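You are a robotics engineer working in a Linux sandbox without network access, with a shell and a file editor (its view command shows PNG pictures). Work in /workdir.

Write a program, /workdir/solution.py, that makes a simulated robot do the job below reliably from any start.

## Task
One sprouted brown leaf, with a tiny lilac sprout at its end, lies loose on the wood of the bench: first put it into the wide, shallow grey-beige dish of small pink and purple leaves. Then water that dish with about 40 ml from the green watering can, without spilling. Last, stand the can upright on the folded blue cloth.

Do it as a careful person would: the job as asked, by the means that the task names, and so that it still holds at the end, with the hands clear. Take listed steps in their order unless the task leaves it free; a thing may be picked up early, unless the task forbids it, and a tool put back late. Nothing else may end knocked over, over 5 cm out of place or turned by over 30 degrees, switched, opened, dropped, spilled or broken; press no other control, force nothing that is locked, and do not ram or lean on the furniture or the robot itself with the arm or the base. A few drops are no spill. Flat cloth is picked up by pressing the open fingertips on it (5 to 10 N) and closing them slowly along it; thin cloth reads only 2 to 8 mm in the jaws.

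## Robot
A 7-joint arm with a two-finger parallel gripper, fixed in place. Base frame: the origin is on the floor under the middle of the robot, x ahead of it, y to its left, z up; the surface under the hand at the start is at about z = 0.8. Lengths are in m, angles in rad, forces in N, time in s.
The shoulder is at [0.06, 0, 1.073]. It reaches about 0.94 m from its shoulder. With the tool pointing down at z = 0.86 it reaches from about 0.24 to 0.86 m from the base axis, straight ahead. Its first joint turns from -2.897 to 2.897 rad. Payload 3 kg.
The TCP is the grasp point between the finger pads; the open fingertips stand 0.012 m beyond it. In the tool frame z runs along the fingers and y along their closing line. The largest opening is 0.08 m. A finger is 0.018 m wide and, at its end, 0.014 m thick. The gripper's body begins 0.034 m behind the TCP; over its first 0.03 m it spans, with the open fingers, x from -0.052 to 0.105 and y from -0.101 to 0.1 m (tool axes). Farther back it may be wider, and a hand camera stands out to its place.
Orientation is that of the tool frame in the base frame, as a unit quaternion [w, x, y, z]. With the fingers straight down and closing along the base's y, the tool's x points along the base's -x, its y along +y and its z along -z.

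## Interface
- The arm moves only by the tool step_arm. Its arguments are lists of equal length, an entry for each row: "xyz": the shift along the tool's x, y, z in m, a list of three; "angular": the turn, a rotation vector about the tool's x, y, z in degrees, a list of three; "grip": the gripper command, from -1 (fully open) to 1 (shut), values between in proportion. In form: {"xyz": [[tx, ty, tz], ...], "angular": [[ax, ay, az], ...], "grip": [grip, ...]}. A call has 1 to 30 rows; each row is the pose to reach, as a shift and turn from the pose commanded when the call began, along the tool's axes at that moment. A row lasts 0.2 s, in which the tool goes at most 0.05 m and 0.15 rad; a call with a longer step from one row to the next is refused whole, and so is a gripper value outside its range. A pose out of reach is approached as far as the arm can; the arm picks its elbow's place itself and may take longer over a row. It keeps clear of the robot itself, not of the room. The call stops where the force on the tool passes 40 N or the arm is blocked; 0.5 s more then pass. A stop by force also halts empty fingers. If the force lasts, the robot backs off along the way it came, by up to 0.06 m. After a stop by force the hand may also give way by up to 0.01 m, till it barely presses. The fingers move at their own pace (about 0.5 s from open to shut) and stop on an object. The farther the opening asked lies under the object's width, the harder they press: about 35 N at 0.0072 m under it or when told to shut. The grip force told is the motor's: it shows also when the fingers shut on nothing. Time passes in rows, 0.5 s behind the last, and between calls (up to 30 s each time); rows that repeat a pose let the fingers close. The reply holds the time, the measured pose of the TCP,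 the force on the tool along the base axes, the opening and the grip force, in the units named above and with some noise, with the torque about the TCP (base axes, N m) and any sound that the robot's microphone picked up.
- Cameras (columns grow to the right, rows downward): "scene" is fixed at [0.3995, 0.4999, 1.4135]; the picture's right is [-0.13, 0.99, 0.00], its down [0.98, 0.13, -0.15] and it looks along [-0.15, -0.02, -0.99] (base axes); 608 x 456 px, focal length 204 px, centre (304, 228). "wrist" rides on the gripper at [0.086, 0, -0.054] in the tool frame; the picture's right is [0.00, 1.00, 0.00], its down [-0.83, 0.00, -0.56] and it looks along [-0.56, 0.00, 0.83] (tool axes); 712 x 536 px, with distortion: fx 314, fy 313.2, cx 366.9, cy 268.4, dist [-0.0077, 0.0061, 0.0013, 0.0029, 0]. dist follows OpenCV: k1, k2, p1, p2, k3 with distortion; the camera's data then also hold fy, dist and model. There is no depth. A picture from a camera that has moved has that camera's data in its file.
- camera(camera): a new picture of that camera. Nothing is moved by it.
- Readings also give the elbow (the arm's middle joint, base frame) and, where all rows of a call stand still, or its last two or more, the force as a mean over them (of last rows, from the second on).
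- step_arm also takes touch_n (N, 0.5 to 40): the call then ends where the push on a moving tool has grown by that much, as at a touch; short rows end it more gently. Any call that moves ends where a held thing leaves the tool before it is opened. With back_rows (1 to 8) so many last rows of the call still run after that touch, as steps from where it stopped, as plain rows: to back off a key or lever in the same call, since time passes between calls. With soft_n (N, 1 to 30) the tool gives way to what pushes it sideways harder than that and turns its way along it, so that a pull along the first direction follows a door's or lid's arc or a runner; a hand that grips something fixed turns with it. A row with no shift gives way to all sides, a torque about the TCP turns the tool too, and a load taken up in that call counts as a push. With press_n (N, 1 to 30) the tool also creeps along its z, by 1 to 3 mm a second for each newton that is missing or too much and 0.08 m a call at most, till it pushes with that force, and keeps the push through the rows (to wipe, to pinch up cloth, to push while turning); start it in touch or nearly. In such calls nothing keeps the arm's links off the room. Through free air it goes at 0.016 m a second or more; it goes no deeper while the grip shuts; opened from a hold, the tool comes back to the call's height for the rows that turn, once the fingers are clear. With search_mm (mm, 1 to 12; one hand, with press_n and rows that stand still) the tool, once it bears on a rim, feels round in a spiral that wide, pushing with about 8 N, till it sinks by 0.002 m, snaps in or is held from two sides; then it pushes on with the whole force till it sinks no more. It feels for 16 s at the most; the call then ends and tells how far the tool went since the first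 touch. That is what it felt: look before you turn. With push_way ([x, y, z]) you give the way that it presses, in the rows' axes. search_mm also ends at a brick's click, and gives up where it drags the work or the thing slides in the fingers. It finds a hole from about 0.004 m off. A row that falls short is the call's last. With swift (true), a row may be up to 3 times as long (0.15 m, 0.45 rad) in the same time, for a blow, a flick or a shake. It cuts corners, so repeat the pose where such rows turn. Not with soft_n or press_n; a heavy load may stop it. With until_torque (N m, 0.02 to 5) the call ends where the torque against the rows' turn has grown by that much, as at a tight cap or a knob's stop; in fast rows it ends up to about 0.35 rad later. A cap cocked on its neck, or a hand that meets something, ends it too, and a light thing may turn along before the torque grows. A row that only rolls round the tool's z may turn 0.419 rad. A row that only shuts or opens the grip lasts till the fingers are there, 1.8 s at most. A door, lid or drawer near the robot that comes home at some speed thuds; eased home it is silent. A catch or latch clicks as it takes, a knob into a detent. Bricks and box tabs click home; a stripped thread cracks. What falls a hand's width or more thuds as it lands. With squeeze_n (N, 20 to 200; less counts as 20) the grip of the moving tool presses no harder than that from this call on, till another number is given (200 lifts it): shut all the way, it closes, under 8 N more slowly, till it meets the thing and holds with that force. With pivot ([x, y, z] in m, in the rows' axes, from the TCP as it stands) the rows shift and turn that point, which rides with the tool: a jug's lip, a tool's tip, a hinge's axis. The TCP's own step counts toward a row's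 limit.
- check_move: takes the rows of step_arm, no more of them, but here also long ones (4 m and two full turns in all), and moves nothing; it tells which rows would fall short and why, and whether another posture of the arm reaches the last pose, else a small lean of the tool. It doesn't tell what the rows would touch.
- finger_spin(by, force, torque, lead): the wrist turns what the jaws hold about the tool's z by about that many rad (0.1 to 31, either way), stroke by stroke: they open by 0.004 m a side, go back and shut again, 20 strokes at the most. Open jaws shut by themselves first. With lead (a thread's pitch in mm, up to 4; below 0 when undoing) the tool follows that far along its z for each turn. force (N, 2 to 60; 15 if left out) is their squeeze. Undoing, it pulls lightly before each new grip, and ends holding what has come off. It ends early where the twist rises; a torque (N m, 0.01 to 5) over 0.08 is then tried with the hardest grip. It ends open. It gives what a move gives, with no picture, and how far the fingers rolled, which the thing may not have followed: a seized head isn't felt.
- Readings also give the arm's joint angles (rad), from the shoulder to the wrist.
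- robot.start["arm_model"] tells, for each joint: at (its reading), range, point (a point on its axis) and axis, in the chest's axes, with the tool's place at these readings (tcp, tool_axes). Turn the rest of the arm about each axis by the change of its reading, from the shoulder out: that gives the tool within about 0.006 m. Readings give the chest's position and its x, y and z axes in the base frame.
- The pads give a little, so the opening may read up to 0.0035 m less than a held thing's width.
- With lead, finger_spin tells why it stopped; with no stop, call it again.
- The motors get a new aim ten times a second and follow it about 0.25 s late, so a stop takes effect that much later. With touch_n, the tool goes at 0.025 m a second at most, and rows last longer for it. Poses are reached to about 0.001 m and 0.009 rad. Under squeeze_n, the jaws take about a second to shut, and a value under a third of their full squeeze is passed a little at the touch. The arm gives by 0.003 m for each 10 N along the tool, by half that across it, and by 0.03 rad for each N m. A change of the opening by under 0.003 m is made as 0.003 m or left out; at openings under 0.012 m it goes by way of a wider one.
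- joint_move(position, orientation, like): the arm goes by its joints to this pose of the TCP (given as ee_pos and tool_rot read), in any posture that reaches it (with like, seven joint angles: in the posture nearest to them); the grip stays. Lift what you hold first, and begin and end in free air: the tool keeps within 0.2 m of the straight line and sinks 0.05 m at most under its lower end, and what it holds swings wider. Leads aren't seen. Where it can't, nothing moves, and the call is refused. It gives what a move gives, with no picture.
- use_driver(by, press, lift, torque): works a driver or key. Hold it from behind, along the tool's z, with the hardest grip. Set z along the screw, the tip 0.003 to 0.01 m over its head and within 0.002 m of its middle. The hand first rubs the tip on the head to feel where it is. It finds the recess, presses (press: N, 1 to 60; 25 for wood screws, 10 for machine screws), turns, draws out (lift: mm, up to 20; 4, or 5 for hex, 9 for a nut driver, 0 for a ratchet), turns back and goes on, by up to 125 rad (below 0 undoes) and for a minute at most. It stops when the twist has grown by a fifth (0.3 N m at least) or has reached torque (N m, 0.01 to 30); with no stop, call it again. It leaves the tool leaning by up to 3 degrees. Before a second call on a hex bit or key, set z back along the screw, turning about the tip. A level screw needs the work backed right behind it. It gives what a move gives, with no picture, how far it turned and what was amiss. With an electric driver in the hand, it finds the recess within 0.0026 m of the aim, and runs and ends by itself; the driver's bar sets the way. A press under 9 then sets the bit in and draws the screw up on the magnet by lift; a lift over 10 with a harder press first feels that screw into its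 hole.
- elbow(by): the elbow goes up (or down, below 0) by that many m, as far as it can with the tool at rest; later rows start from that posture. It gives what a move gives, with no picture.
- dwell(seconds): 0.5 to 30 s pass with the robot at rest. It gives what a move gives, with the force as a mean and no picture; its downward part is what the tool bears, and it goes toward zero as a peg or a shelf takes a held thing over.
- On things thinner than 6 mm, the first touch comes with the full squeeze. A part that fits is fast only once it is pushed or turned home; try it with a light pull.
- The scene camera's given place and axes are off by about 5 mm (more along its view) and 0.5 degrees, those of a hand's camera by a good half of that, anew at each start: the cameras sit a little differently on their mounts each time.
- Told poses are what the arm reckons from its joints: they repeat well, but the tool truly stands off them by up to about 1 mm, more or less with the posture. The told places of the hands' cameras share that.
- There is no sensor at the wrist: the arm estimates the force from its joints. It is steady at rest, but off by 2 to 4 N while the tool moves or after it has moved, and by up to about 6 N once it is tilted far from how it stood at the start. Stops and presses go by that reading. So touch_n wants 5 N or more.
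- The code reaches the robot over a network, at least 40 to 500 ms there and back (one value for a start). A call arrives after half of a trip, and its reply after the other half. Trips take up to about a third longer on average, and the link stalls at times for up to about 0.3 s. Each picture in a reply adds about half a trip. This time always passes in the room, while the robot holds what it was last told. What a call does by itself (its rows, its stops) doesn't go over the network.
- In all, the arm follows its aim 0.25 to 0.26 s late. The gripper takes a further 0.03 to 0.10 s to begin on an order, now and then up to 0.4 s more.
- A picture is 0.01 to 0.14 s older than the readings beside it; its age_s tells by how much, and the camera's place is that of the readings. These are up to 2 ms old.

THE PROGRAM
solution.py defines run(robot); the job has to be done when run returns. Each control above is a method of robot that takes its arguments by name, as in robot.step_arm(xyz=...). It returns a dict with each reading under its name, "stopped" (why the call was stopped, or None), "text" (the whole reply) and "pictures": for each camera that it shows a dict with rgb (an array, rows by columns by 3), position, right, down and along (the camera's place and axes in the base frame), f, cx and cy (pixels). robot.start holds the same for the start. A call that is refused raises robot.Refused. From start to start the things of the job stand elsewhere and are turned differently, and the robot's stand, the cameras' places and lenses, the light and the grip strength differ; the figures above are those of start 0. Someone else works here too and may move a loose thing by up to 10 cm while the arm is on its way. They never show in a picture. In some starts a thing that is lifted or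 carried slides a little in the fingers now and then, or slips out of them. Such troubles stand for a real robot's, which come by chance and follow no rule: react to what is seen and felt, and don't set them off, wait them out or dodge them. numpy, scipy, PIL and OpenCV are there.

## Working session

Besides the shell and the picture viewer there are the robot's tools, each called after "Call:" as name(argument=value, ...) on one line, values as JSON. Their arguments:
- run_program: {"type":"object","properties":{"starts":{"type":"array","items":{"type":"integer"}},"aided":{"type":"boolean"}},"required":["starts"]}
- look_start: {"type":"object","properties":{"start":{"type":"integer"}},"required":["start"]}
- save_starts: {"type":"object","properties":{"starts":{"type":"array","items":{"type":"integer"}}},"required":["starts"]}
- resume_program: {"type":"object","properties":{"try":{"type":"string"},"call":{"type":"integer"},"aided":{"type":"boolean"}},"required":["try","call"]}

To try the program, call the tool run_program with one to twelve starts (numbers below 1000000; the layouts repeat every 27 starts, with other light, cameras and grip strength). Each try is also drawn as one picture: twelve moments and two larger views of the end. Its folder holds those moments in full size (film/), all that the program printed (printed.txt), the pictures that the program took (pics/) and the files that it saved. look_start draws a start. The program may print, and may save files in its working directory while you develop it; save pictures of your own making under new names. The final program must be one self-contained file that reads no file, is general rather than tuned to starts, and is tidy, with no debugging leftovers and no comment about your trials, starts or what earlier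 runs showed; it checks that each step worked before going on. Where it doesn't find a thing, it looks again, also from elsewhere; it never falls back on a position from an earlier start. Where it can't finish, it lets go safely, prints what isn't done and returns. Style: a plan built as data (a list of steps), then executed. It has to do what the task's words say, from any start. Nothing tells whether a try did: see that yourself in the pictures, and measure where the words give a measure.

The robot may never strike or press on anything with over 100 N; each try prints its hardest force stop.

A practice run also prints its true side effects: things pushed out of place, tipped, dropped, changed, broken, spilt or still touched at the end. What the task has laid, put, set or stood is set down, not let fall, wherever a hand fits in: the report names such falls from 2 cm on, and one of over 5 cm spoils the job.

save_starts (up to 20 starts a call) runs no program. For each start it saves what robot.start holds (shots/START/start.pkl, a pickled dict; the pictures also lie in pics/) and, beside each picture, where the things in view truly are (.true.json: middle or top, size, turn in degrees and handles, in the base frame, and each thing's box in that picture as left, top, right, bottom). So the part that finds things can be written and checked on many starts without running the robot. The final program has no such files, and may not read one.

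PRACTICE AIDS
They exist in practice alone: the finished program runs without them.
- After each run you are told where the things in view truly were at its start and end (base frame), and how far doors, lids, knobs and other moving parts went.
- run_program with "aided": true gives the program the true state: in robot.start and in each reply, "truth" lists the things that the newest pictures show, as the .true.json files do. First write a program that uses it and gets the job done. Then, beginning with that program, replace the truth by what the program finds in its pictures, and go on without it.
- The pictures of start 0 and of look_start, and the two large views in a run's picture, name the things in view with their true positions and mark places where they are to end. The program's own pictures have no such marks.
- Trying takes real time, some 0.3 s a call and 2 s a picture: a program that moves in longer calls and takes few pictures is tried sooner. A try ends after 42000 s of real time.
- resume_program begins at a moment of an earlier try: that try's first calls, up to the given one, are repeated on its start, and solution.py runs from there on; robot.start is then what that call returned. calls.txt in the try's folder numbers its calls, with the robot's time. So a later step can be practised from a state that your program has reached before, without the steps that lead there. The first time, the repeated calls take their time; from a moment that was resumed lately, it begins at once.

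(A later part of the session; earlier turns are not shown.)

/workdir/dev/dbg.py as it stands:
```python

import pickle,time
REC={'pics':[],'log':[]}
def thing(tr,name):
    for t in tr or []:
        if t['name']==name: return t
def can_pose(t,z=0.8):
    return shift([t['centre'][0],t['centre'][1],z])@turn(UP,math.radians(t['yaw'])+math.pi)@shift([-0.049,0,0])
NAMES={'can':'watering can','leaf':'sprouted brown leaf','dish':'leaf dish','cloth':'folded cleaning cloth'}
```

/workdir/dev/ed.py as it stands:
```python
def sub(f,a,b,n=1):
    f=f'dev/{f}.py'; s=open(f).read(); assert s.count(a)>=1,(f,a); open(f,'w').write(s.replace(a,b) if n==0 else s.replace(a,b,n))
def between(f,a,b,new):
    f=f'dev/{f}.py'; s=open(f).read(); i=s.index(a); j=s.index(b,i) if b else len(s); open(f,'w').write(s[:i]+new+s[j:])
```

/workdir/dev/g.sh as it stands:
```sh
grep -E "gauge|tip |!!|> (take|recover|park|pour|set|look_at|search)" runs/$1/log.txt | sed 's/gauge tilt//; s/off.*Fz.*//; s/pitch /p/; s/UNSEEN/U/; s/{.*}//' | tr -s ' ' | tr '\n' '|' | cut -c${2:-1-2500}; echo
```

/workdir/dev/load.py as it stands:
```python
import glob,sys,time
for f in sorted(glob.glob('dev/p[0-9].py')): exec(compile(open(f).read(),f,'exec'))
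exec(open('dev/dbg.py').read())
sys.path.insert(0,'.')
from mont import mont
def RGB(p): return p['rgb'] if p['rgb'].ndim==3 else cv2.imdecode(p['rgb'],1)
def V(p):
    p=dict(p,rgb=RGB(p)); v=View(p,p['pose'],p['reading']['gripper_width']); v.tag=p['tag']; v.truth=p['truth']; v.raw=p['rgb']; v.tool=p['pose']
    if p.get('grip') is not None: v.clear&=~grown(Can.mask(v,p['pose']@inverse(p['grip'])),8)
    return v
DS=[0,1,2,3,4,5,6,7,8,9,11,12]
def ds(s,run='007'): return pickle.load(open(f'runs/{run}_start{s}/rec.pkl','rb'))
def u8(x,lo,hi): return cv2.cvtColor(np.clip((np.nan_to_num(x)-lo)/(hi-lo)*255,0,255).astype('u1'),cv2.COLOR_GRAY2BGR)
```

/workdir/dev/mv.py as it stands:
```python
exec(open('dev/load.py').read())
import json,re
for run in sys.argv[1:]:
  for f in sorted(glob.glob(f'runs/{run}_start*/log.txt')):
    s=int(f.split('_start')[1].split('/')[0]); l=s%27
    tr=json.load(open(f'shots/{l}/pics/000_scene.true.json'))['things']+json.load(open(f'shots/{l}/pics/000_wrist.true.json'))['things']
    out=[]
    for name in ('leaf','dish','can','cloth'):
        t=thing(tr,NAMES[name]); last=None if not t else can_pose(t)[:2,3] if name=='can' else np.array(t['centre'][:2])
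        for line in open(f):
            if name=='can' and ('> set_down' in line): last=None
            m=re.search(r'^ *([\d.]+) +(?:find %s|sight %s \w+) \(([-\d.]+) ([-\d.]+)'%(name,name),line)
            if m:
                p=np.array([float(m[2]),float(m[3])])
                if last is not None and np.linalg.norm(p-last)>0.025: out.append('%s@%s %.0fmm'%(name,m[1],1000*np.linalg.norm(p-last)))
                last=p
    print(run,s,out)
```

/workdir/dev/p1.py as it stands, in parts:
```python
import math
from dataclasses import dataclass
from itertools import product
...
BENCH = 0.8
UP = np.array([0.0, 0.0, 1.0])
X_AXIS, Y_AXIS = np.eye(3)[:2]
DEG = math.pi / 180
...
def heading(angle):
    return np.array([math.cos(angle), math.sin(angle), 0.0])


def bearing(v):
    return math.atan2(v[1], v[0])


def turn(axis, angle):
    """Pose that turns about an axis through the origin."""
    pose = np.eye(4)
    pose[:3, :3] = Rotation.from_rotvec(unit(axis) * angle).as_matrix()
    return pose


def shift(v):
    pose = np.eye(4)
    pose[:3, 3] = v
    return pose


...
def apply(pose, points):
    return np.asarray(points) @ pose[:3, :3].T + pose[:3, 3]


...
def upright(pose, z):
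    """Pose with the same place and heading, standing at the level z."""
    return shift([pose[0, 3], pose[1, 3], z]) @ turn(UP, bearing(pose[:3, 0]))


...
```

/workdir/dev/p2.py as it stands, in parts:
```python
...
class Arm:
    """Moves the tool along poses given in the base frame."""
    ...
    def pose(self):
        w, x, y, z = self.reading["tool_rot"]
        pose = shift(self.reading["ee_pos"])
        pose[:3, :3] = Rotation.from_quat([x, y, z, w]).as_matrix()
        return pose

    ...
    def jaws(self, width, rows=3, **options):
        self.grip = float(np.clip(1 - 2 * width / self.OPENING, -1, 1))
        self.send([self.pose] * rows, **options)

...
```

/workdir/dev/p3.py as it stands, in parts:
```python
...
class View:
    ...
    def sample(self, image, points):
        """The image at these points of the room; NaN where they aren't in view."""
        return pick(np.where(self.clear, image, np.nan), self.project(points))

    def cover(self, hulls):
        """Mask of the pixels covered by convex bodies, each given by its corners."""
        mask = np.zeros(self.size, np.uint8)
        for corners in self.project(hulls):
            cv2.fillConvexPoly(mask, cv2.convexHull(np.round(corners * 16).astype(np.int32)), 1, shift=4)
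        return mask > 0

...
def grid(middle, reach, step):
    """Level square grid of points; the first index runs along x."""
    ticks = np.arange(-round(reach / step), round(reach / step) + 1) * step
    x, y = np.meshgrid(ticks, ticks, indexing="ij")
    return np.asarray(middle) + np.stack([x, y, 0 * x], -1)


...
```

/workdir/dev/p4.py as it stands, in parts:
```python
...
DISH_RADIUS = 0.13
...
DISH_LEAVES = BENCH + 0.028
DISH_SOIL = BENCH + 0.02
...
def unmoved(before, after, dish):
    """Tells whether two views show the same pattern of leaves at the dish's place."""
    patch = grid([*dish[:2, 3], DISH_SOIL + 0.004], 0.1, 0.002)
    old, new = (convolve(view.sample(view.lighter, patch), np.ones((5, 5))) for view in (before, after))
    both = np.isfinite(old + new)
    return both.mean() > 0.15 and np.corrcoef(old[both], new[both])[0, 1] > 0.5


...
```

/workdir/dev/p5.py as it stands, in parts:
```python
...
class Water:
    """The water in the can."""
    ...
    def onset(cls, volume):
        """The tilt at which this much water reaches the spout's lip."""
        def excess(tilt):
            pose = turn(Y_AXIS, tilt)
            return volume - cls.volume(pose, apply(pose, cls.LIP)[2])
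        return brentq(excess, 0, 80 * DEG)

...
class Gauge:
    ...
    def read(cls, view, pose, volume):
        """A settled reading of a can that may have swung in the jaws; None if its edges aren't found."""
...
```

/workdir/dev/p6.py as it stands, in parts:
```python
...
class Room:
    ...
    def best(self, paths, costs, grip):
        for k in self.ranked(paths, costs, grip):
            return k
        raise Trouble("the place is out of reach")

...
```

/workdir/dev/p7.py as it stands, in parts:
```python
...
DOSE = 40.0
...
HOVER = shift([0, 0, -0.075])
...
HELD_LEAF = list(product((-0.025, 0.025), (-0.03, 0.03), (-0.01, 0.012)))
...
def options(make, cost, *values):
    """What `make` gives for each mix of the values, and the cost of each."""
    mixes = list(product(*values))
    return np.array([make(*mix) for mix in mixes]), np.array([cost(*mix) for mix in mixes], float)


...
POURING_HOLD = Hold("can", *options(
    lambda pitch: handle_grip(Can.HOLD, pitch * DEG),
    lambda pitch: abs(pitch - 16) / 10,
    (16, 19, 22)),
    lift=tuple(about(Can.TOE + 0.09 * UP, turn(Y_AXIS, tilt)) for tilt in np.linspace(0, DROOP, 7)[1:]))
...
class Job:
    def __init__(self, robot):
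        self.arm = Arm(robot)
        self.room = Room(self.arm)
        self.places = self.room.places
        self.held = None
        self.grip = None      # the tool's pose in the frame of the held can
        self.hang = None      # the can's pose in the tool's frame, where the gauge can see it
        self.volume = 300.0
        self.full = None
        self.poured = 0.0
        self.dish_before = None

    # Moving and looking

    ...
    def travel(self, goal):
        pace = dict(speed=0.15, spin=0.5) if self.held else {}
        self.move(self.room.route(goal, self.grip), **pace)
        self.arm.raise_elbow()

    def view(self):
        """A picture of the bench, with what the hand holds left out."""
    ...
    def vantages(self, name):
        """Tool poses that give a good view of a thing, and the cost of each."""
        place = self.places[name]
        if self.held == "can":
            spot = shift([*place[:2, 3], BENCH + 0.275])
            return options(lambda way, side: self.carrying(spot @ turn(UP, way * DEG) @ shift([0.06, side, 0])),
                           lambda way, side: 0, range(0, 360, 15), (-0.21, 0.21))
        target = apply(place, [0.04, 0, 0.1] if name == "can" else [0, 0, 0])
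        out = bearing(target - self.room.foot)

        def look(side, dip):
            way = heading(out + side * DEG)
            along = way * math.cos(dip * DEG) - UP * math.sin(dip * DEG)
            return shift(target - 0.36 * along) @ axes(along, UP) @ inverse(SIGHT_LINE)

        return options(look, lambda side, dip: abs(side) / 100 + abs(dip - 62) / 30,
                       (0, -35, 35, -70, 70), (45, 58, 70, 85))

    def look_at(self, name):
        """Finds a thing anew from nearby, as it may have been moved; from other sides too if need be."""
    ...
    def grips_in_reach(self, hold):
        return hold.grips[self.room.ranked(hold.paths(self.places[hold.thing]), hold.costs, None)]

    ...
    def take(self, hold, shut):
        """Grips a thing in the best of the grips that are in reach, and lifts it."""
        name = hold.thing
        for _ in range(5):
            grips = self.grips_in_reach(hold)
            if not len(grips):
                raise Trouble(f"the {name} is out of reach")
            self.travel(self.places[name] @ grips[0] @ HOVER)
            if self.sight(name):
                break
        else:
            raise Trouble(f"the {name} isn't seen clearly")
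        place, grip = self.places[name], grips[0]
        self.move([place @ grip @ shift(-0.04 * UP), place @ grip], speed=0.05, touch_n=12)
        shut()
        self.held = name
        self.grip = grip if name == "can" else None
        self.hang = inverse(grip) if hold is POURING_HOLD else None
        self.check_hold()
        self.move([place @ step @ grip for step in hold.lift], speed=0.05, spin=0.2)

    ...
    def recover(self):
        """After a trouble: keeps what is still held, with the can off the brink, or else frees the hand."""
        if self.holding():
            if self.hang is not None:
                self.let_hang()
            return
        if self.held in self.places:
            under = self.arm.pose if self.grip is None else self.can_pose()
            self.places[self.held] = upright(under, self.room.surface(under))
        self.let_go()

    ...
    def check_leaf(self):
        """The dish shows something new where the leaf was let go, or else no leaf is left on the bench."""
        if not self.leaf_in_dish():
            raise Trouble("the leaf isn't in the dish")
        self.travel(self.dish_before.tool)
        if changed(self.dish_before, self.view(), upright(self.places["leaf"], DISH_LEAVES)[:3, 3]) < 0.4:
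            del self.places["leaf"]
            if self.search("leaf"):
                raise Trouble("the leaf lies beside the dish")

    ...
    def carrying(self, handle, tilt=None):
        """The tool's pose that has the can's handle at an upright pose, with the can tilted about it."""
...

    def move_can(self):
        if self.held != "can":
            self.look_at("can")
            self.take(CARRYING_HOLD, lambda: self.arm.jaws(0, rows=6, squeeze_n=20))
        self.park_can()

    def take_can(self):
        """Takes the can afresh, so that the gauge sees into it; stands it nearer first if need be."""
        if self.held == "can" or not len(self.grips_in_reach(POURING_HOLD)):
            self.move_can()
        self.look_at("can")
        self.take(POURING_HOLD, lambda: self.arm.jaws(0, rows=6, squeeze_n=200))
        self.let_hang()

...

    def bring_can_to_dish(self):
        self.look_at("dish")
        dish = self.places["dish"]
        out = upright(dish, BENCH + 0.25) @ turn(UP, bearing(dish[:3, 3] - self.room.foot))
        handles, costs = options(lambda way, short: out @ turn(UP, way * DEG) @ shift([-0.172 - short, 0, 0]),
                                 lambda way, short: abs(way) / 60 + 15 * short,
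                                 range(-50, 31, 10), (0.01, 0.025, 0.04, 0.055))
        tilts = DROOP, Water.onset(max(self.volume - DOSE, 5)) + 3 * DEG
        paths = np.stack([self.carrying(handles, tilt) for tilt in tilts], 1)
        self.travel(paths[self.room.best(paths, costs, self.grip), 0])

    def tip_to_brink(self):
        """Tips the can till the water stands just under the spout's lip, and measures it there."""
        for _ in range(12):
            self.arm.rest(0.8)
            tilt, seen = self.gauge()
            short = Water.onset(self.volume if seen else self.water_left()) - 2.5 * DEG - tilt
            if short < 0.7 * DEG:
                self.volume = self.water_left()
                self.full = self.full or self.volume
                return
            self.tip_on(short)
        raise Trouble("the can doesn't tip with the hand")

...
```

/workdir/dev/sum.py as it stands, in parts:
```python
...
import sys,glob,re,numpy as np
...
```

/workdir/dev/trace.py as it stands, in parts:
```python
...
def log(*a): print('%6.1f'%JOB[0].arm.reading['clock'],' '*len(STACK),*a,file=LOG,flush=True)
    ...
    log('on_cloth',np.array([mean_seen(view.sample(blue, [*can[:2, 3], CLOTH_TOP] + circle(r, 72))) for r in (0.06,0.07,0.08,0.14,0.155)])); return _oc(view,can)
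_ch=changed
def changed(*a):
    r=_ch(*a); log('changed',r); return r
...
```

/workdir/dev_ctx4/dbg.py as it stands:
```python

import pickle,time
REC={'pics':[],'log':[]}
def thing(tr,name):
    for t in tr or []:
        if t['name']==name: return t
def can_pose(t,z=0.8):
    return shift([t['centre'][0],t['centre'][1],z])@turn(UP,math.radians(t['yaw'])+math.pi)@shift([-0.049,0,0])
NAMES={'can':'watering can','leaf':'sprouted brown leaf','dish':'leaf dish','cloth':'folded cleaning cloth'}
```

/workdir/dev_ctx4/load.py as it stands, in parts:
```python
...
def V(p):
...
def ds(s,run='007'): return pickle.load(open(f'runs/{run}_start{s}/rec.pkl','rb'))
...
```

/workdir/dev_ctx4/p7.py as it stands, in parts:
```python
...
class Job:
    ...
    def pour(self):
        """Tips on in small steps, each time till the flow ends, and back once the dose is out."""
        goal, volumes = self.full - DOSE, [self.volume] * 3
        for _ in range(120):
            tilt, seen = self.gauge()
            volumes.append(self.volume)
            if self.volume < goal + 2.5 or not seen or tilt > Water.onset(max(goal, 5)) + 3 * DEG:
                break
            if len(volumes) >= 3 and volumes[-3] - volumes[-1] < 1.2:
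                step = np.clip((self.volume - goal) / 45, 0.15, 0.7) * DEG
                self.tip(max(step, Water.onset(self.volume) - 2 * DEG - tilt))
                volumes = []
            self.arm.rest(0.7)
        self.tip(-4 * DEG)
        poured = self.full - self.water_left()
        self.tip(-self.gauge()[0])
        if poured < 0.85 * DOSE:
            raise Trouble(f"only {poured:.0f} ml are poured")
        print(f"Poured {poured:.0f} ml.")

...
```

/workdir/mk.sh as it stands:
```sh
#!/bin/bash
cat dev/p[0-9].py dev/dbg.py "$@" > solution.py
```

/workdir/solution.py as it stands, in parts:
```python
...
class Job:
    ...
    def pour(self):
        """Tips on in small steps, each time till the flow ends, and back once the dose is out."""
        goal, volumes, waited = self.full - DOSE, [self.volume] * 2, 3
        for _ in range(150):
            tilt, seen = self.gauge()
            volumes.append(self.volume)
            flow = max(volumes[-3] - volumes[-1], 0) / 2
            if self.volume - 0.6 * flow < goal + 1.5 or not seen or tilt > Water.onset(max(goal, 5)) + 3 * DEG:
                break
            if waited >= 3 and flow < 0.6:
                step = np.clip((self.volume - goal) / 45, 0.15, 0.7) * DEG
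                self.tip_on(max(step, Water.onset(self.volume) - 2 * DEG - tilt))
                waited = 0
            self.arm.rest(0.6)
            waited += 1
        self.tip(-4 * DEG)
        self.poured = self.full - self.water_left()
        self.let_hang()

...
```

View /workdir/v/a.png

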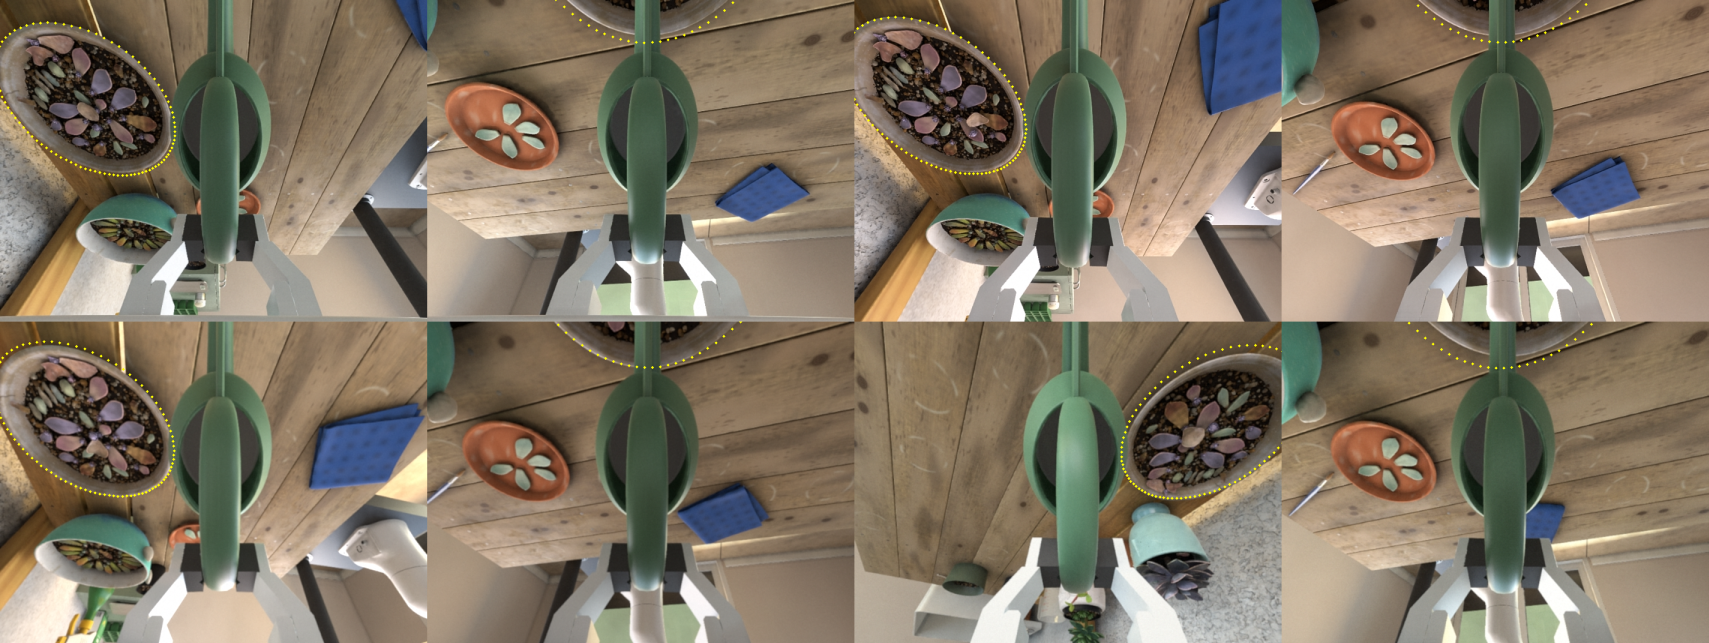

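```bash
cd /workdir && python - <<'EOF'
exec(open('dev/ed.py').read())
between('p7','    def bring_can_to_dish(self):','    def tip_to_brink','''    def pouring_place(self):
        """The tool's pose for pouring, and one farther on, from which the camera sees into the dish."""
        dish = self.places["dish"]
        out = upright(dish, BENCH + 0.25) @ turn(UP, bearing(dish[:3, 3] - self.room.foot))
        handles, costs = options(lambda way, short: out @ turn(UP, way * DEG) @ shift([-0.172 - short, 0, 0]),
                                 lambda way, short: abs(way) / 60 + 15 * short,
                                 range(-50, 31, 10), (0.01, 0.025, 0.04, 0.055))
        steepest = Water.onset(max(self.volume - DOSE, 5)) + 3 * DEG
        paths = np.stack([self.carrying(handles), self.carrying(handles @ shift(0.07 * X_AXIS)),
                          self.carrying(handles, steepest)], 1)
        return paths[self.room.best(paths, costs, self.grip), :2]

    def bring_can_to_dish(self):
        for _ in range(2):
            before = self.look_at("dish")
            place, farther = self.pouring_place()
            self.travel(farther)
            if unmoved(before, self.view(), self.places["dish"]):
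                break
        self.travel(place)

''')
sub('p7','''            self.travel(self.places[name] @ grips[0] @ HOVER)''','''            grip = grips[self.losses[name] % len(grips[:3])]
            self.travel(self.places[name] @ grip @ HOVER)''')
sub('p7','''        place, grip = self.places[name], grips[0]
''','''        place = self.places[name]
''')
sub('p7','''        """Grips a thing in the best of the grips that are in reach, and lifts it."""''','''        """Grips a thing in one of the best grips in reach, in another after each loss, and lifts it."""''')
sub('p7','''        if self.held in self.places:
''','''        if self.held:
            self.losses[self.held] += 1
''')
sub('p7','''        self.dish_before = None
''','''        self.dish_before = None
        self.losses = Counter()
''')
sub('p1','from dataclasses','from collections import Counter\nfrom dataclasses')
sub('trace','_ch=changed','''_um=unmoved
def unmoved(before,after,dish):
    patch = grid([*dish[:2, 3], DISH_SOIL + 0.004], 0.1, 0.002)
    old, new = (convolve(view.sample(view.lighter, patch), np.ones((5, 5))) for view in (before, after))
    both = np.isfinite(old + new)
    log('unmoved %.2f %.2f'%(both.mean(),np.corrcoef(old[both], new[both])[0, 1] if both.sum()>9 else -9)); return _um(before,after,dish)
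_ch=changed''')
EOF
grep -h Poured runs/029_start*/printed.txt | tr '\n' ' '; grep -n "def recover" -A 14 dev/p7.py; cat dev/g.sh; for s in 109 113 117; do echo; grep -A200 "> pour" runs/029_start$s/log.txt | sed '/> let_hang/q' | grep -o "V [0-9.]*\|tip [-0-9.]*" | sed 's/V //' | tr '\n' ' '; done
```

```text
Poured 44 ml. Poured 44 ml. Poured 35 ml. Poured 44 ml. Poured 38 ml. Poured 43 ml. Poured 40 ml. Poured 38 ml. Poured 36 ml. Poured 46 ml. Poured 42 ml. Poured 42 ml. 248:    def recover(self):
249-        """After a trouble: keeps what is still held, with the can off the brink, or else frees the hand."""
250-        if self.holding():
251-            if self.hang is not None:
252-                self.let_hang()
253-            return
254-        if self.held:
255-            self.losses[self.held] += 1
256-            under = self.arm.pose if self.grip is None else self.can_pose()
257-            self.places[self.held] = upright(under, self.room.surface(under))
258-        self.let_go()
259-
260-    def put_away(self):
261-        """Sets down whatever is still held."""
262-        if self.held == "can":
grep -E "gauge|tip |!!|> (take|recover|park|pour|set|look_at|search)" runs/$1/log.txt | sed 's/gauge tilt//; s/off.*Fz.*//; s/pitch /p/; s/UNSEEN/U/; s/{.*}//' | tr -s ' ' | tr '\n' '|' | cut -c${2:-1-2500}; echo

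265.4 tip 0.70 266.0 266.5 265.9 tip 0.70 265.5 265.0 265.1 tip 0.70 261.4 258.4 259.3 258.9 tip 0.70 250.9 245.7 238.2 234.1 230.8 229.0 229.6 tip 0.15 229.1 229.3 230.4 tip 0.15 227.8 224.6 tip -4.00 221.2 220.9 221.0 220.9 
286.2 290.0 tip 1.20 288.7 290.9 290.1 tip 0.70 293.2 294.0 291.4 289.2 291.4 tip 0.70 290.0 291.4 291.6 tip 0.70 282.4 278.4 273.3 267.4 266.2 265.7 265.8 tip 0.38 264.0 261.7 261.1 261.1 tip 0.27 260.7 261.3 261.6 tip 0.28 257.9 256.9 256.5 256.6 tip 0.17 256.5 256.0 255.6 tip 0.15 251.6 249.2 tip -4.00 246.6 246.4 246.2 246.1 
331.6 tip 0.70 330.1 333.4 333.7 tip 0.70 333.0 335.2 331.8 tip 0.70 334.2 333.6 334.0 tip 0.70 330.4 324.1 322.6 324.3 tip 0.70 316.9 310.8 305.6 301.2 296.2 tip -4.00 298.0 296.2 298.0 295.7 
```

```bash
cd /workdir && python - <<'EOF'
exec(open('dev/ed.py').read())
sub('p7','goal + 1.5 or','goal + 2.5 or')
EOF
./mk.sh dev/trace.py && python -c "import ast;ast.parse(open('solution.py').read())" && python -m pyflakes dev/p1.py 2>&1 | head -3
```

```text
python3.13: No module named pyflakes
```

Call:
run_program(starts=[122,123,124,125,126,127,128,129,130,131,132,133])

```text
start 122: the program ran to its end; ended at 228 s after 143 calls; force stops 0; side effects: none; picture: runs/032_start122/film.png
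truly, at the start (base frame, m): sprouted brown leaf middle [0.292, 0.53, 0.809], turned 145.0 degrees; leaf dish middle [0.294, 0.825, 0.819], turned 0.0 degrees; watering can middle [0.625, 0.609, 0.894], turned 159.0 degrees; folded cleaning cloth middle [0.553, 0.34, 0.81], turned 66.0 degrees
truly, at the end (base frame, m): sprouted brown leaf middle [0.276, 0.78, 0.835], turned -175.0 degrees; leaf dish middle [0.294, 0.825, 0.819], turned 0.0 degrees; watering can middle [0.582, 0.363, 0.914], turned -150.0 degrees; folded cleaning cloth middle [0.553, 0.34, 0.81], turned 66.0 degrees
Poured 42 ml.
Done.

start 123: the program ran to its end; ended at 200 s after 142 calls; force stops 0; side effects: none; picture: runs/032_start123/film.png
truly, at the start (base frame, m): sprouted brown leaf middle [0.25, 0.538, 0.809], turned 75.0 degrees; leaf dish middle [0.194, 0.825, 0.819], turned 0.0 degrees; watering can middle [0.424, 0.569, 0.894], turned 85.0 degrees; folded cleaning cloth middle [0.184, 0.339, 0.81], turned -115.0 degrees; callused leaf middle [-0.061, 0.567, 0.809], turned 0.0 degrees; callused leaf middle [-0.053, 0.596, 0.81], turned 0.0 degrees; callused leaf middle [-0.111, 0.566, 0.809], turned 0.0 degrees; wide clay saucer middle [-0.09, 0.595, 0.811], turned 0.0 degrees; callused leaf middle [-0.066, 0.624, 0.808], turned 0.0 degrees; callused leaf middle [-0.13, 0.596, 0.81], turned 0.0 degrees; sprouted long green leaf middle [-0.076, 0.772, 0.874], turned 0.0 degrees; bare long green leaf middle [-0.12, 0.759, 0.873], turned 0.0 degrees; sprouted yellowed leaf middle [-0.099, 0.768, 0.874], turned 0.0 degrees; bare long green leaf middle [-0.052, 0.785, 0.873], turned 0.0 degrees; sprouted long green leaf middle [-0.138, 0.768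, 0.875], turned 0.0 degrees; sprouted yellowed leaf middle [-0.052, 0.81, 0.874], turned 0.0 degrees
truly, at the end (base frame, m): sprouted brown leaf middle [0.192, 0.811, 0.836], turned -155.0 degrees; leaf dish middle [0.194, 0.825, 0.819], turned 0.0 degrees; watering can middle [0.211, 0.33, 0.914], turned 160.0 degrees; folded cleaning cloth middle [0.184, 0.339, 0.81], turned -115.0 degrees
Poured 41 ml.
Done.

start 124: the program ran to its end; ended at 162 s after 129 calls; force stops 0; side effects: none; picture: runs/032_start124/film.png
truly, at the start (base frame, m): sprouted brown leaf middle [0.26, 0.539, 0.809], turned -109.0 degrees; leaf dish middle [0.244, 0.825, 0.819], turned 0.0 degrees; watering can middle [0.581, 0.558, 0.894], turned 141.0 degrees; folded cleaning cloth middle [0.109, 0.339, 0.81], turned -144.0 degrees
truly, at the end (base frame, m): sprouted brown leaf middle [0.236, 0.799, 0.836], turned -160.0 degrees; leaf dish middle [0.244, 0.825, 0.819], turned 0.0 degrees; watering can middle [0.152, 0.334, 0.914], turned 170.0 degrees; folded cleaning cloth middle [0.109, 0.339, 0.81], turned -144.0 degrees
Poured 39 ml.
Done.

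start 125: the program ran to its end; ended at 226 s after 136 calls; force stops 0; side effects: none; picture: runs/032_start125/film.png
truly, at the start (base frame, m): sprouted brown leaf middle [0.301, 0.507, 0.809], turned 2.0 degrees; leaf dish middle [0.244, 0.825, 0.819], turned 0.0 degrees; watering can middle [0.635, 0.599, 0.894], turned -148.0 degrees; folded cleaning cloth middle [0.432, 0.351, 0.81], turned -115.0 degrees
truly, at the end (base frame, m): sprouted brown leaf middle [0.236, 0.795, 0.832], turned 7.0 degrees; leaf dish middle [0.244, 0.825, 0.819], turned 0.0 degrees; watering can middle [0.459, 0.368, 0.914], turned -161.0 degrees; folded cleaning cloth middle [0.432, 0.351, 0.81], turned -115.0 degrees
Poured 44 ml.
Done.

start 126: the program ran to its end; ended at 179 s after 118 calls; force stops 0; side effects: none; picture: runs/032_start126/film.png
truly, at the start (base frame, m): sprouted brown leaf middle [0.311, 0.505, 0.809], turned 110.0 degrees; leaf dish middle [0.294, 0.825, 0.819], turned 0.0 degrees; watering can middle [0.571, 0.53, 0.894], turned -64.0 degrees; folded cleaning cloth middle [0.327, 0.324, 0.81], turned 145.0 degrees; bare green leaf middle [0.315, 0.738, 0.821], turned 0.0 degrees; sprouted pink leaf middle [0.246, 0.754, 0.824], turned 0.0 degrees; sprouted shrivelled leaf middle [0.277, 0.758, 0.823], turned 0.0 degrees; callused leaf middle [0.039, 0.567, 0.809], turned 0.0 degrees; callused leaf middle [0.047, 0.596, 0.81], turned 0.0 degrees; bare shrivelled leaf middle [0.363, 0.765, 0.82], turned 3.0 degrees; sprouted purple leaf middle [0.318, 0.776, 0.823], turned 0.0 degrees; callused leaf middle [0.034, 0.624, 0.808], turned 0.0 degrees; wide clay saucer middle [0.01, 0.595,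 0.811], turned 0.0 degrees; sprouted pink leaf middle [0.264, 0.798, 0.824], turned 0.0 degrees; bare green leaf middle [0.227, 0.794, 0.821], turned 0.0 degrees; sprouted purple leaf middle [0.347, 0.802, 0.823], turned 0.0 degrees
truly, at the end (base frame, m): sprouted brown leaf middle [0.273, 0.779, 0.834], turned -175.0 degrees; leaf dish middle [0.294, 0.825, 0.819], turned 0.0 degrees; watering can middle [0.373, 0.324, 0.914], turned 171.0 degrees; folded cleaning cloth middle [0.327, 0.324, 0.81], turned 145.0 degrees
Poured 38 ml.
Done.

start 127: the program ran to its end; ended at 259 s after 143 calls; force stops 0; side effects: none; picture: runs/032_start127/film.png
truly, at the start (base frame, m): sprouted brown leaf middle [0.289, 0.553, 0.809], turned 40.0 degrees; leaf dish middle [0.244, 0.825, 0.819], turned 0.0 degrees; watering can middle [0.605, 0.61, 0.894], turned 175.0 degrees; folded cleaning cloth middle [0.358, 0.333, 0.81], turned 153.0 degrees; callused leaf middle [-0.061, 0.566, 0.809], turned 0.0 degrees; callused leaf middle [-0.011, 0.567, 0.809], turned 0.0 degrees; callused leaf middle [-0.08, 0.596, 0.81], turned 0.0 degrees; wide clay saucer middle [-0.04, 0.595, 0.811], turned 0.0 degrees; callused leaf middle [-0.003, 0.596, 0.81], turned 0.0 degrees; callused leaf middle [-0.016, 0.624, 0.808], turned 0.0 degrees; leaf brush middle [-0.26, 0.57, 0.805], turned 20.0 degrees
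truly, at the end (base frame, m): sprouted brown leaf middle [0.244, 0.829, 0.829], turned 42.0 degrees; leaf dish middle [0.244, 0.825, 0.819], turned 0.0 degrees; watering can middle [0.396, 0.34, 0.914], turned -180.0 degrees; folded cleaning cloth middle [0.358, 0.333, 0.81], turned 153.0 degrees
Trouble: the can is out of reach.
Trouble: the dish hasn't got its water.
Poured 37 ml.
Done.

start 128: the program ran to its end; ended at 160 s after 119 calls; force stops 0; side effects: none; picture: runs/032_start128/film.png
truly, at the start (base frame, m): sprouted brown leaf middle [0.48, 0.194, 0.809], turned 28.0 degrees; leaf dish middle [0.775, 0.206, 0.819], turned -90.0 degrees; watering can middle [0.562, -0.219, 0.894], turned 85.0 degrees; folded cleaning cloth middle [0.314, 0.287, 0.81], turned 149.0 degrees; callused leaf middle [0.517, 0.461, 0.809], turned -90.0 degrees; callused leaf middle [0.546, 0.453, 0.81], turned -90.0 degrees; callused leaf middle [0.574, 0.466, 0.808], turned -90.0 degrees; wide clay saucer middle [0.545, 0.49, 0.811], turned -90.0 degrees; callused leaf middle [0.516, 0.511, 0.809], turned -90.0 degrees; bare green leaf middle [0.688, 0.185, 0.821], turned -90.0 degrees; sprouted pink leaf middle [0.704, 0.254, 0.824], turned -90.0 degrees; sprouted shrivelled leaf middle [0.708, 0.223, 0.823], turned -90.0 degrees; callused leaf middle [0.546, 0.53, 0.81], turned -90.0 degrees; sprouted purple leaf middle [0.726, 0.182, 0.823], turned -90.0 degrees; bare shrivelled leaf middle [0.715, 0.137, 0.82], turned -87.0 degrees; bare green leaf middle [0.744, 0.273, 0.821], turned -90.0 degrees
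truly, at the end (base frame, m): sprouted brown leaf middle [0.76, 0.198, 0.835], turned -41.0 degrees; leaf dish middle [0.775, 0.206, 0.819], turned -90.0 degrees; watering can middle [0.352, 0.265, 0.914], turned 150.0 degrees; folded cleaning cloth middle [0.314, 0.287, 0.81], turned 149.0 degrees
Poured 37 ml.
Done.

start 129: the program ran to its end; ended at 216 s after 141 calls; force stops 0; side effects: none; picture: runs/032_start129/film.png
truly, at the start (base frame, m): sprouted brown leaf middle [0.264, 0.594, 0.809], turned 69.0 degrees; leaf dish middle [0.244, 0.875, 0.819], turned 0.0 degrees; watering can middle [0.658, 0.603, 0.894], turned -22.0 degrees; folded cleaning cloth middle [0.139, 0.382, 0.81], turned -58.0 degrees; callused leaf middle [-0.011, 0.617, 0.809], turned 0.0 degrees; callused leaf middle [-0.061, 0.616, 0.809], turned 0.0 degrees; callused leaf middle [-0.003, 0.646, 0.81], turned 0.0 degrees; wide clay saucer middle [-0.04, 0.645, 0.811], turned 0.0 degrees; callused leaf middle [-0.08, 0.646, 0.81], turned 0.0 degrees; callused leaf middle [-0.016, 0.674, 0.808], turned 0.0 degrees; bare long green leaf middle [-0.07, 0.809, 0.873], turned 0.0 degrees; leaf brush middle [-0.26, 0.62, 0.805], turned 20.0 degrees; sprouted yellowed leaf middle [-0.049, 0.818, 0.874], turned 0.0 degrees; sprouted long green leaf middle [-0.026, 0.822, 0.874], turned 0.0 degrees; sprouted long green leaf middle [-0.088, 0.818, 0.875], turned 0.0 degrees; bare long green leaf middle [-0.002, 0.835, 0.873], turned 0.0 degrees
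truly, at the end (base frame, m): sprouted brown leaf middle [0.231, 0.84, 0.836], turned 23.0 degrees; leaf dish middle [0.244, 0.875, 0.819], turned 0.0 degrees; watering can middle [0.189, 0.373, 0.914], turned 169.0 degrees; folded cleaning cloth middle [0.139, 0.382, 0.81], turned -58.0 degrees
Poured 42 ml.
Done.

start 130: the program ran to its end; ended at 239 s after 159 calls; force stops 0; side effects: none; picture: runs/032_start130/film.png
truly, at the start (base frame, m): sprouted brown leaf middle [0.227, 0.574, 0.809], turned 52.0 degrees; leaf dish middle [0.194, 0.875, 0.819], turned 0.0 degrees; watering can middle [0.513, 0.673, 0.894], turned 162.0 degrees; folded cleaning cloth middle [0.452, 0.428, 0.81], turned 123.0 degrees
truly, at the end (base frame, m): sprouted brown leaf middle [0.18, 0.839, 0.836], turned 23.0 degrees; leaf dish middle [0.194, 0.875, 0.819], turned 0.0 degrees; watering can middle [0.478, 0.459, 0.914], turned -140.0 degrees; folded cleaning cloth middle [0.452, 0.428, 0.81], turned 123.0 degrees
Poured 41 ml.
Done.

start 131: the program ran to its end; ended at 166 s after 126 calls; force stops 0; side effects: none; picture: runs/032_start131/film.png
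truly, at the start (base frame, m): sprouted brown leaf middle [0.292, 0.503, 0.809], turned -80.0 degrees; leaf dish middle [0.244, 0.825, 0.819], turned 0.0 degrees; watering can middle [0.566, 0.524, 0.894], turned -132.0 degrees; folded cleaning cloth middle [0.26, 0.327, 0.81], turned 135.0 degrees; callused leaf middle [-0.011, 0.567, 0.809], turned 0.0 degrees; callused leaf middle [-0.003, 0.596, 0.81], turned 0.0 degrees; callused leaf middle [-0.061, 0.566, 0.809], turned 0.0 degrees; wide clay saucer middle [-0.04, 0.595, 0.811], turned 0.0 degrees; callused leaf middle [-0.016, 0.624, 0.808], turned 0.0 degrees; callused leaf middle [-0.08, 0.596, 0.81], turned 0.0 degrees
truly, at the end (base frame, m): sprouted brown leaf middle [0.228, 0.8, 0.835], turned -159.0 degrees; leaf dish middle [0.244, 0.825, 0.819], turned 0.0 degrees; watering can middle [0.304, 0.315, 0.914], turned 160.0 degrees; folded cleaning cloth middle [0.26, 0.327, 0.81], turned 135.0 degrees
Poured 44 ml.
Done.

start 132: the program ran to its end; ended at 212 s after 147 calls; force stops 0; side effects: none; picture: runs/032_start132/film.png
truly, at the start (base frame, m): sprouted brown leaf middle [0.503, -0.305, 0.809], turned -78.0 degrees; leaf dish middle [0.775, -0.294, 0.819], turned -90.0 degrees; watering can middle [0.555, -0.722, 0.894], turned -109.0 degrees; folded cleaning cloth middle [0.266, -0.267, 0.81], turned 155.0 degrees
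truly, at the end (base frame, m): sprouted brown leaf middle [0.768, -0.283, 0.828], turned -91.0 degrees; leaf dish middle [0.775, -0.294, 0.819], turned -90.0 degrees; watering can middle [0.237, -0.297, 0.914], turned 40.0 degrees; folded cleaning cloth middle [0.266, -0.267, 0.81], turned 155.0 degrees
Poured 46 ml.
Done.

start 133: the program ran to its end; ended at 176 s after 134 calls; force stops 0; side effects: none; picture: runs/032_start133/film.png
truly, at the start (base frame, m): sprouted brown leaf middle [0.229, 0.503, 0.809], turned 76.0 degrees; leaf dish middle [0.194, 0.825, 0.819], turned 0.0 degrees; watering can middle [0.666, 0.495, 0.894], turned 155.0 degrees; folded cleaning cloth middle [0.284, 0.32, 0.81], turned -174.0 degrees; callused leaf middle [-0.061, 0.567, 0.809], turned 0.0 degrees; callused leaf middle [-0.053, 0.596, 0.81], turned 0.0 degrees; callused leaf middle [-0.111, 0.566, 0.809], turned 0.0 degrees
truly, at the end (base frame, m): sprouted brown leaf middle [0.181, 0.794, 0.833], turned 15.0 degrees; leaf dish middle [0.194, 0.825, 0.819], turned 0.0 degrees; watering can middle [0.323, 0.31, 0.914], turned 160.0 degrees; folded cleaning cloth middle [0.284, 0.32, 0.81], turned -174.0 degrees
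Poured 44 ml.
Done.
```

```bash
cd /workdir; python dev/sum.py 032 | cut -c1-170; grep -h "unmoved" runs/032_start*/log.txt | awk '{print $3,$4}' | tr '\n' ';'; echo; python dev/mv.py 032 | grep -v "\[\]"; sed -n '/> take_can/,/> let_hang/p' runs/032_start127/log.txt | cut -c1-150 | head -50
```

```text
122 V 268 pitch 15..17 unseen 0 surv 1 park 1 dishlooks 1 notfound 0 sightF 0 0 pinch ['0.8'] chg ['0.99'] cost 0.68 !! 0
123 V 262 pitch 16..16 unseen 0 surv 1 park 1 dishlooks 1 notfound 0 sightF 0 0 pinch ['1.7'] chg ['0.94'] cost 1.06 !! 0
124 V 271 pitch 15..16 unseen 0 surv 2 park 0 dishlooks 1 notfound 1 sightF 0 0 pinch ['1.8'] chg ['1.0'] cost 0.6 !! 0
125 V 302 pitch 18..21 unseen 0 surv 1 park 0 dishlooks 1 notfound 0 sightF 0 0 pinch ['2.0'] chg ['0.94'] cost 2.85 !! 0
126 V 247 pitch 15..17 unseen 0 surv 1 park 0 dishlooks 1 notfound 0 sightF 0 0 pinch ['1.8'] chg ['1.0'] cost 1.18 !! 0
127 V 324 pitch 15..16 unseen 0 surv 1 park 1 dishlooks 1 notfound 0 sightF 0 0 pinch ['1.7'] chg ['0.98'] cost 0.69 !! 2
128 V 339 pitch 15..16 unseen 0 surv 2 park 0 dishlooks 1 notfound 1 sightF 0 0 pinch ['1.2'] chg ['1.0'] cost 0.69 !! 0
129 V 267 pitch 15..16 unseen 0 surv 1 park 1 dishlooks 1 notfound 0 sightF 0 0 pinch ['1.7'] chg ['0.94'] cost 1.18 !! 0
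130 V 316 pitch 15..16 unseen 0 surv 1 park 1 dishlooks 1 notfound 0 sightF 0 0 pinch ['1.4'] chg ['0.86'] cost 0.7 !! 0
131 V 292 pitch 16..16 unseen 0 surv 1 park 0 dishlooks 1 notfound 0 sightF 0 0 pinch ['1.5'] chg ['1.0'] cost 2.87 !! 0
132 V 305 pitch 16..17 unseen 0 surv 1 park 1 dishlooks 1 notfound 0 sightF 0 0 pinch ['1.6'] chg ['0.97'] cost 1.12 !! 0
133 V 331 pitch 16..20 unseen 0 surv 1 park 0 dishlooks 1 notfound 0 sightF 0 0 pinch ['1.7'] chg ['0.94'] cost 0.61 !! 0
0.45 0.91;0.21 0.86;0.56 0.80;0.21 0.77;0.56 0.87;0.20 0.74;0.54 0.94;0.28 0.73;0.47 0.96;0.18 0.47;0.20 0.76;0.63 0.84;0.20 0.86;0.56 0.96;0.21 0.93;0.61 0.81;0.14 0.84;0.10 0.92;0.52 0.89;0.15 0.86;0.16 0.87;0.54 0.93;0.21 0.73;0.58 0.95;0.18 0.72;0.56 0.85;0.22 0.87;
  41.7  > take_can
  41.7   ranked 1 of 3 2 [  1.53 201.94 202.05]
  41.7   > look_at can
  41.7    ranked 6 of 20 1 [0.24 0.61 0.62]
  47.7     elbow [ 1.22  0.52 -0.53  1.21  0.26  1.38 -0.13] [0.001 0.   ] 
  47.7    travel [49. 72. 36. 49. -0. -6.] route 0 cost 0.33 len 0.33 q [ 1.22  0.52 -0.53  1.21  0.26  1.38 -0.13]
  47.7    find can (0.561 0.615 0.800 h-4)  
  47.7   > take can
  47.7    ranked 0 of 3 [] [101.98 202.01 202.09]
  47.7    !! take the can is out of reach
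  47.7  > recover
  47.7   > let_go
  53.4  > check_water
  53.4   !! check_water the dish hasn't got its water
  53.4  > take_can
  53.4   ranked 0 of 3 [] [101.99 202.02 202.09]
  53.4   > move_can
  53.4    > look_at can
  53.4     ranked 6 of 20 1 [0.21 0.57 0.59]
  55.1      elbow [ 1.19  0.52 -0.49  1.2   0.25  1.38 -0.12] [0. 0.] 
  55.1     travel [49. 72. 36. 49. -0. -6.] route 0 cost 0.08 len 0.08 q [ 1.19  0.52 -0.49  1.2   0.25  1.38 -0.12]
  55.1     find can (0.561 0.615 0.800 h-4)  
  55.1    > take can
  55.1     ranked 80 of 286 168 [0.5  0.5  1.17]
  61.5      elbow [ 1.23  0.88 -0.57  0.93  0.3   1.32  0.87] [0.    0.002] 
  61.5     travel [ 52.  79.  25.  -4.   0. -10.] route 0 cost 0.23 len 0.23 q [ 1.23  0.88 -0.57  0.93  0.3   1.32  0.87]
  61.5     sight can True (0.562 0.612 0.800 h-5) 
  66.4     send True {'touch_n': 12} z 0.9780 aim 0.9780 w 0.08 0.1 F [-1.6, -0.6, 1.2]  
  71.8     send True {'squeeze_n': 20} z 0.9784 aim 0.9780 w 0.0161 18.0 F [-2.4, -0.1, 0.8]  
  74.3    > park_can
  74.3     > set_down
  74.3      ranked 216 of 468 311 [0.52 0.52 0.53]
  80.8       elbow [ 1.53  0.5  -0.55  1.63  0.08  1.08  1.53] [0.001 0.002] 
  80.8      travel [ 59.  67.  21. -30.   0. -10.] route 4 cost 0.55 len 0.30 q [ 1.53  0.5  -0.55  1.63  0.08  1.08  1.53]
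  85.3      send False {'touch_n': 7} z 0.9785 aim 0.9703 w 0.0161 18.3 F [-1.4, -0.8, -1.3] stopped in row 18: the force on the tool changed by as mu
  85.3      > let_go
  90.1   > look_at can
  90.1    ranked 17 of 20 1 [0.32 0.45 0.6 ]
  94.7     elbow [ 1.39 -0.02 -0.41  1.88 -0.    1.18  0.  ] [0. 0.] 
  94.7    travel [56. 58. 36. 56. -0. -6.] route 0 cost 0.34 len 0.34 q [ 1.39 -0.02 -0.41  1.88 -0.    1.18  0.  ]
  94.7    find can (0.403 0.584 0.800 h-29)  
  94.7   > take can
  94.7    ranked 3 of 3 0 [0.16 0.45 0.75]
 100.8    travel [ 65.  68.  25. 151.   0.  16.] route 0 cost 0.38 len 0.38 q [ 1.45  0.47 -0.31  1.51 -0.15  1.22 -1.4 ]
 100.8    sight can True (0.395 0.583 0.800 h-30) 
 105.6    send True {'touch_n': 12} z 0.9754 aim 0.9751 w 0.08 0.0 F [-2.1, -0.1, 2.2]  
 108.1    send True {'squeeze_n': 200} z 0.9755 aim 0.9754 w 0.0159 43.8 F [-2.0, 0.5, 2.1]  
 111.8   > let_hang
```

```bash
cd /workdir && grep -B4 "cost 2\.[0-9]" runs/032_start125/log.txt runs/032_start131/log.txt | cut -d/ -f3- | cut -c1-170; cat > dev/t24.py <<'EOF'
exec(open('dev/load.py').read())
np.set_printoptions(precision=2,suppress=True)
def corr(before,after,dish):
    patch = grid([*dish[:2, 3], DISH_SOIL + 0.004], 0.1, 0.002)
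    old, new = (convolve(view.sample(view.lighter, patch), np.ones((5, 5))) for view in (before, after))
    both = np.isfinite(old + new)
    return np.corrcoef(old[both], new[both])[0, 1] if both.mean()>0.05 else -1
R={}
for s in range(122,134):
    d=ds(s,'032'); P=[p for p in d['pics'] if p['rgb'] is not None]
    for kind,ta,tb in (('can','bring_can_to_dish/look_at','bring_can_to_dish'),('leaf','look_into_dish/look_at','lay_leaf')):
        a=[p for p in P if p['tag']==ta][-1]; b=[p for p in P if p['tag']==tb][-1]; A,B=V(a),V(b); pose=B.pose.copy()
        if kind=='leaf': B.clear&=~B.cover([apply(B.tool,HELD_LEAF)])
        for dist in (0,0.02,0.04,0.06,0.1):
            for w in range(0,360,45 if dist else 360):
                B.pose=shift(dist*heading(w*DEG))@pose; R.setdefault((kind,dist),[]).append(corr(A,B,b['places']['dish']))
for k,v in R.items(): print(k,np.percentile(v,[0,10,50,90,100]),'>0.5: %.2f'%np.mean(np.array(v)>0.5))
EOF
python dev/t24.py
```

```text
log.txt-  69.6    tip 0.00 
log.txt-  69.6  > bring_can_to_dish
log.txt-  69.6   > look_at dish
log.txt-  69.6    ranked 15 of 48 2 [0.11 0.15 0.18]
log.txt:  75.9    travel [ 65.  70.  27. 195.  -0.  -1.] route 5 cost 2.85 len 0.68 q [ 1.    0.49  0.18  1.38 -0.06  1.29 -2.23]
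--
log.txt-  62.2    tip 0.00 
log.txt-  62.2  > bring_can_to_dish
log.txt-  62.2   > look_at dish
log.txt-  62.2    ranked 16 of 48 2 [0.1  0.13 0.17]
log.txt:  65.7    travel [ 66.  70.  27. 195.   0.  -6.] route 0 cost 2.87 len 0.24 q [ 1.32  0.54 -0.27  1.3   0.22  1.4  -2.38]
('can', 0) [0.72 0.73 0.81 0.91 0.93] >0.5: 1.00
('can', 0.02) [-1.   -0.04  0.16  0.31  0.43] >0.5: 0.00
('can', 0.04) [-1.   -0.29 -0.02  0.19  0.65] >0.5: 0.02
('can', 0.06) [-1.   -0.64 -0.03  0.23  0.46] >0.5: 0.00
('can', 0.1) [-1.   -1.   -0.06  0.15  0.57] >0.5: 0.02
('leaf', 0) [0.8  0.81 0.9  0.96 0.96] >0.5: 1.00
('leaf', 0.02) [-0.08 -0.04  0.08  0.19  0.3 ] >0.5: 0.00
('leaf', 0.04) [-0.16 -0.1   0.02  0.15  0.21] >0.5: 0.00
('leaf', 0.06) [-0.17 -0.1   0.05  0.2   0.32] >0.5: 0.00
('leaf', 0.1) [-1.   -0.17  0.02  0.19  0.29] >0.5: 0.00
```

```bash
cd /workdir && python - <<'EOF'
exec(open('dev/ed.py').read())
sub('p4','both.mean() > 0.15 and','both.mean() > 0.07 and')
between('p4','def changed(',None,'''def changed(before, after, dish, place):
    """Share of a leaf-sized disc in the dish that looks different in two views, at its highest near a place."""
    patch = grid([*place[:2, 3], DISH_LEAVES], 0.06, 0.002)
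    old, new = (np.stack([view.sample(cv2.GaussianBlur(image, (0, 0), 1.5), patch)
                          for image in (view.lighter, 2 * view.greener, 2 * view.bluer)]) for view in (before, after))
    within = np.linalg.norm(patch[..., :2] - dish[:2, 3], axis=2) < DISH_RADIUS - 0.02
    differs = within & (np.linalg.norm(np.nan_to_num(new - old), axis=0) > 0.25)
    return cv2.blur(differs.astype(np.float32), (13, 13)).max()
''')
sub('p7','''changed(self.dish_before, self.view(), upright(self.places["leaf"], DISH_LEAVES)[:3, 3]) < 0.4''','''changed(self.dish_before, self.view(), self.places["dish"], self.places["leaf"]) < 0.4''')
sub('p7','''        if self.held == "can" or not len(self.grips_in_reach(POURING_HOLD)):
            self.move_can()
        self.look_at("can")
''','''        if self.held != "can":
            self.look_at("can")
        if self.held == "can" or not len(self.grips_in_reach(POURING_HOLD)):
            self.move_can()
            self.look_at("can")
''')
EOF
cat > dev/x_fault.py <<'EOF'

# fault injection (dev only)
_follow=Arm.follow; FAULT=dict(leaf=[0.45,0.7,0.35],can=[0.5])
def follow(self,path,**k):
    J=JOB[0]; path=list(path)
    if J.held and FAULT[J.held] and len(path)>20 and (J.held=='leaf' or J.hang is not None):
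        share=FAULT[J.held].pop(0)
        _follow(self,path[:int(len(path)*share)],**k); log('FAULT drop',J.held,np.round(self.pose[:3,3],3))
        w=self.width; self.jaws(w+0.02,rows=3); self.jaws(0 if J.held=='can' else w,rows=3) if J.held=='leaf' else None
        return False
    return _follow(self,path,**k)
Arm.follow=follow
EOF
./mk.sh dev/trace.py dev/x_fault.py
```

```text
(no output)
```

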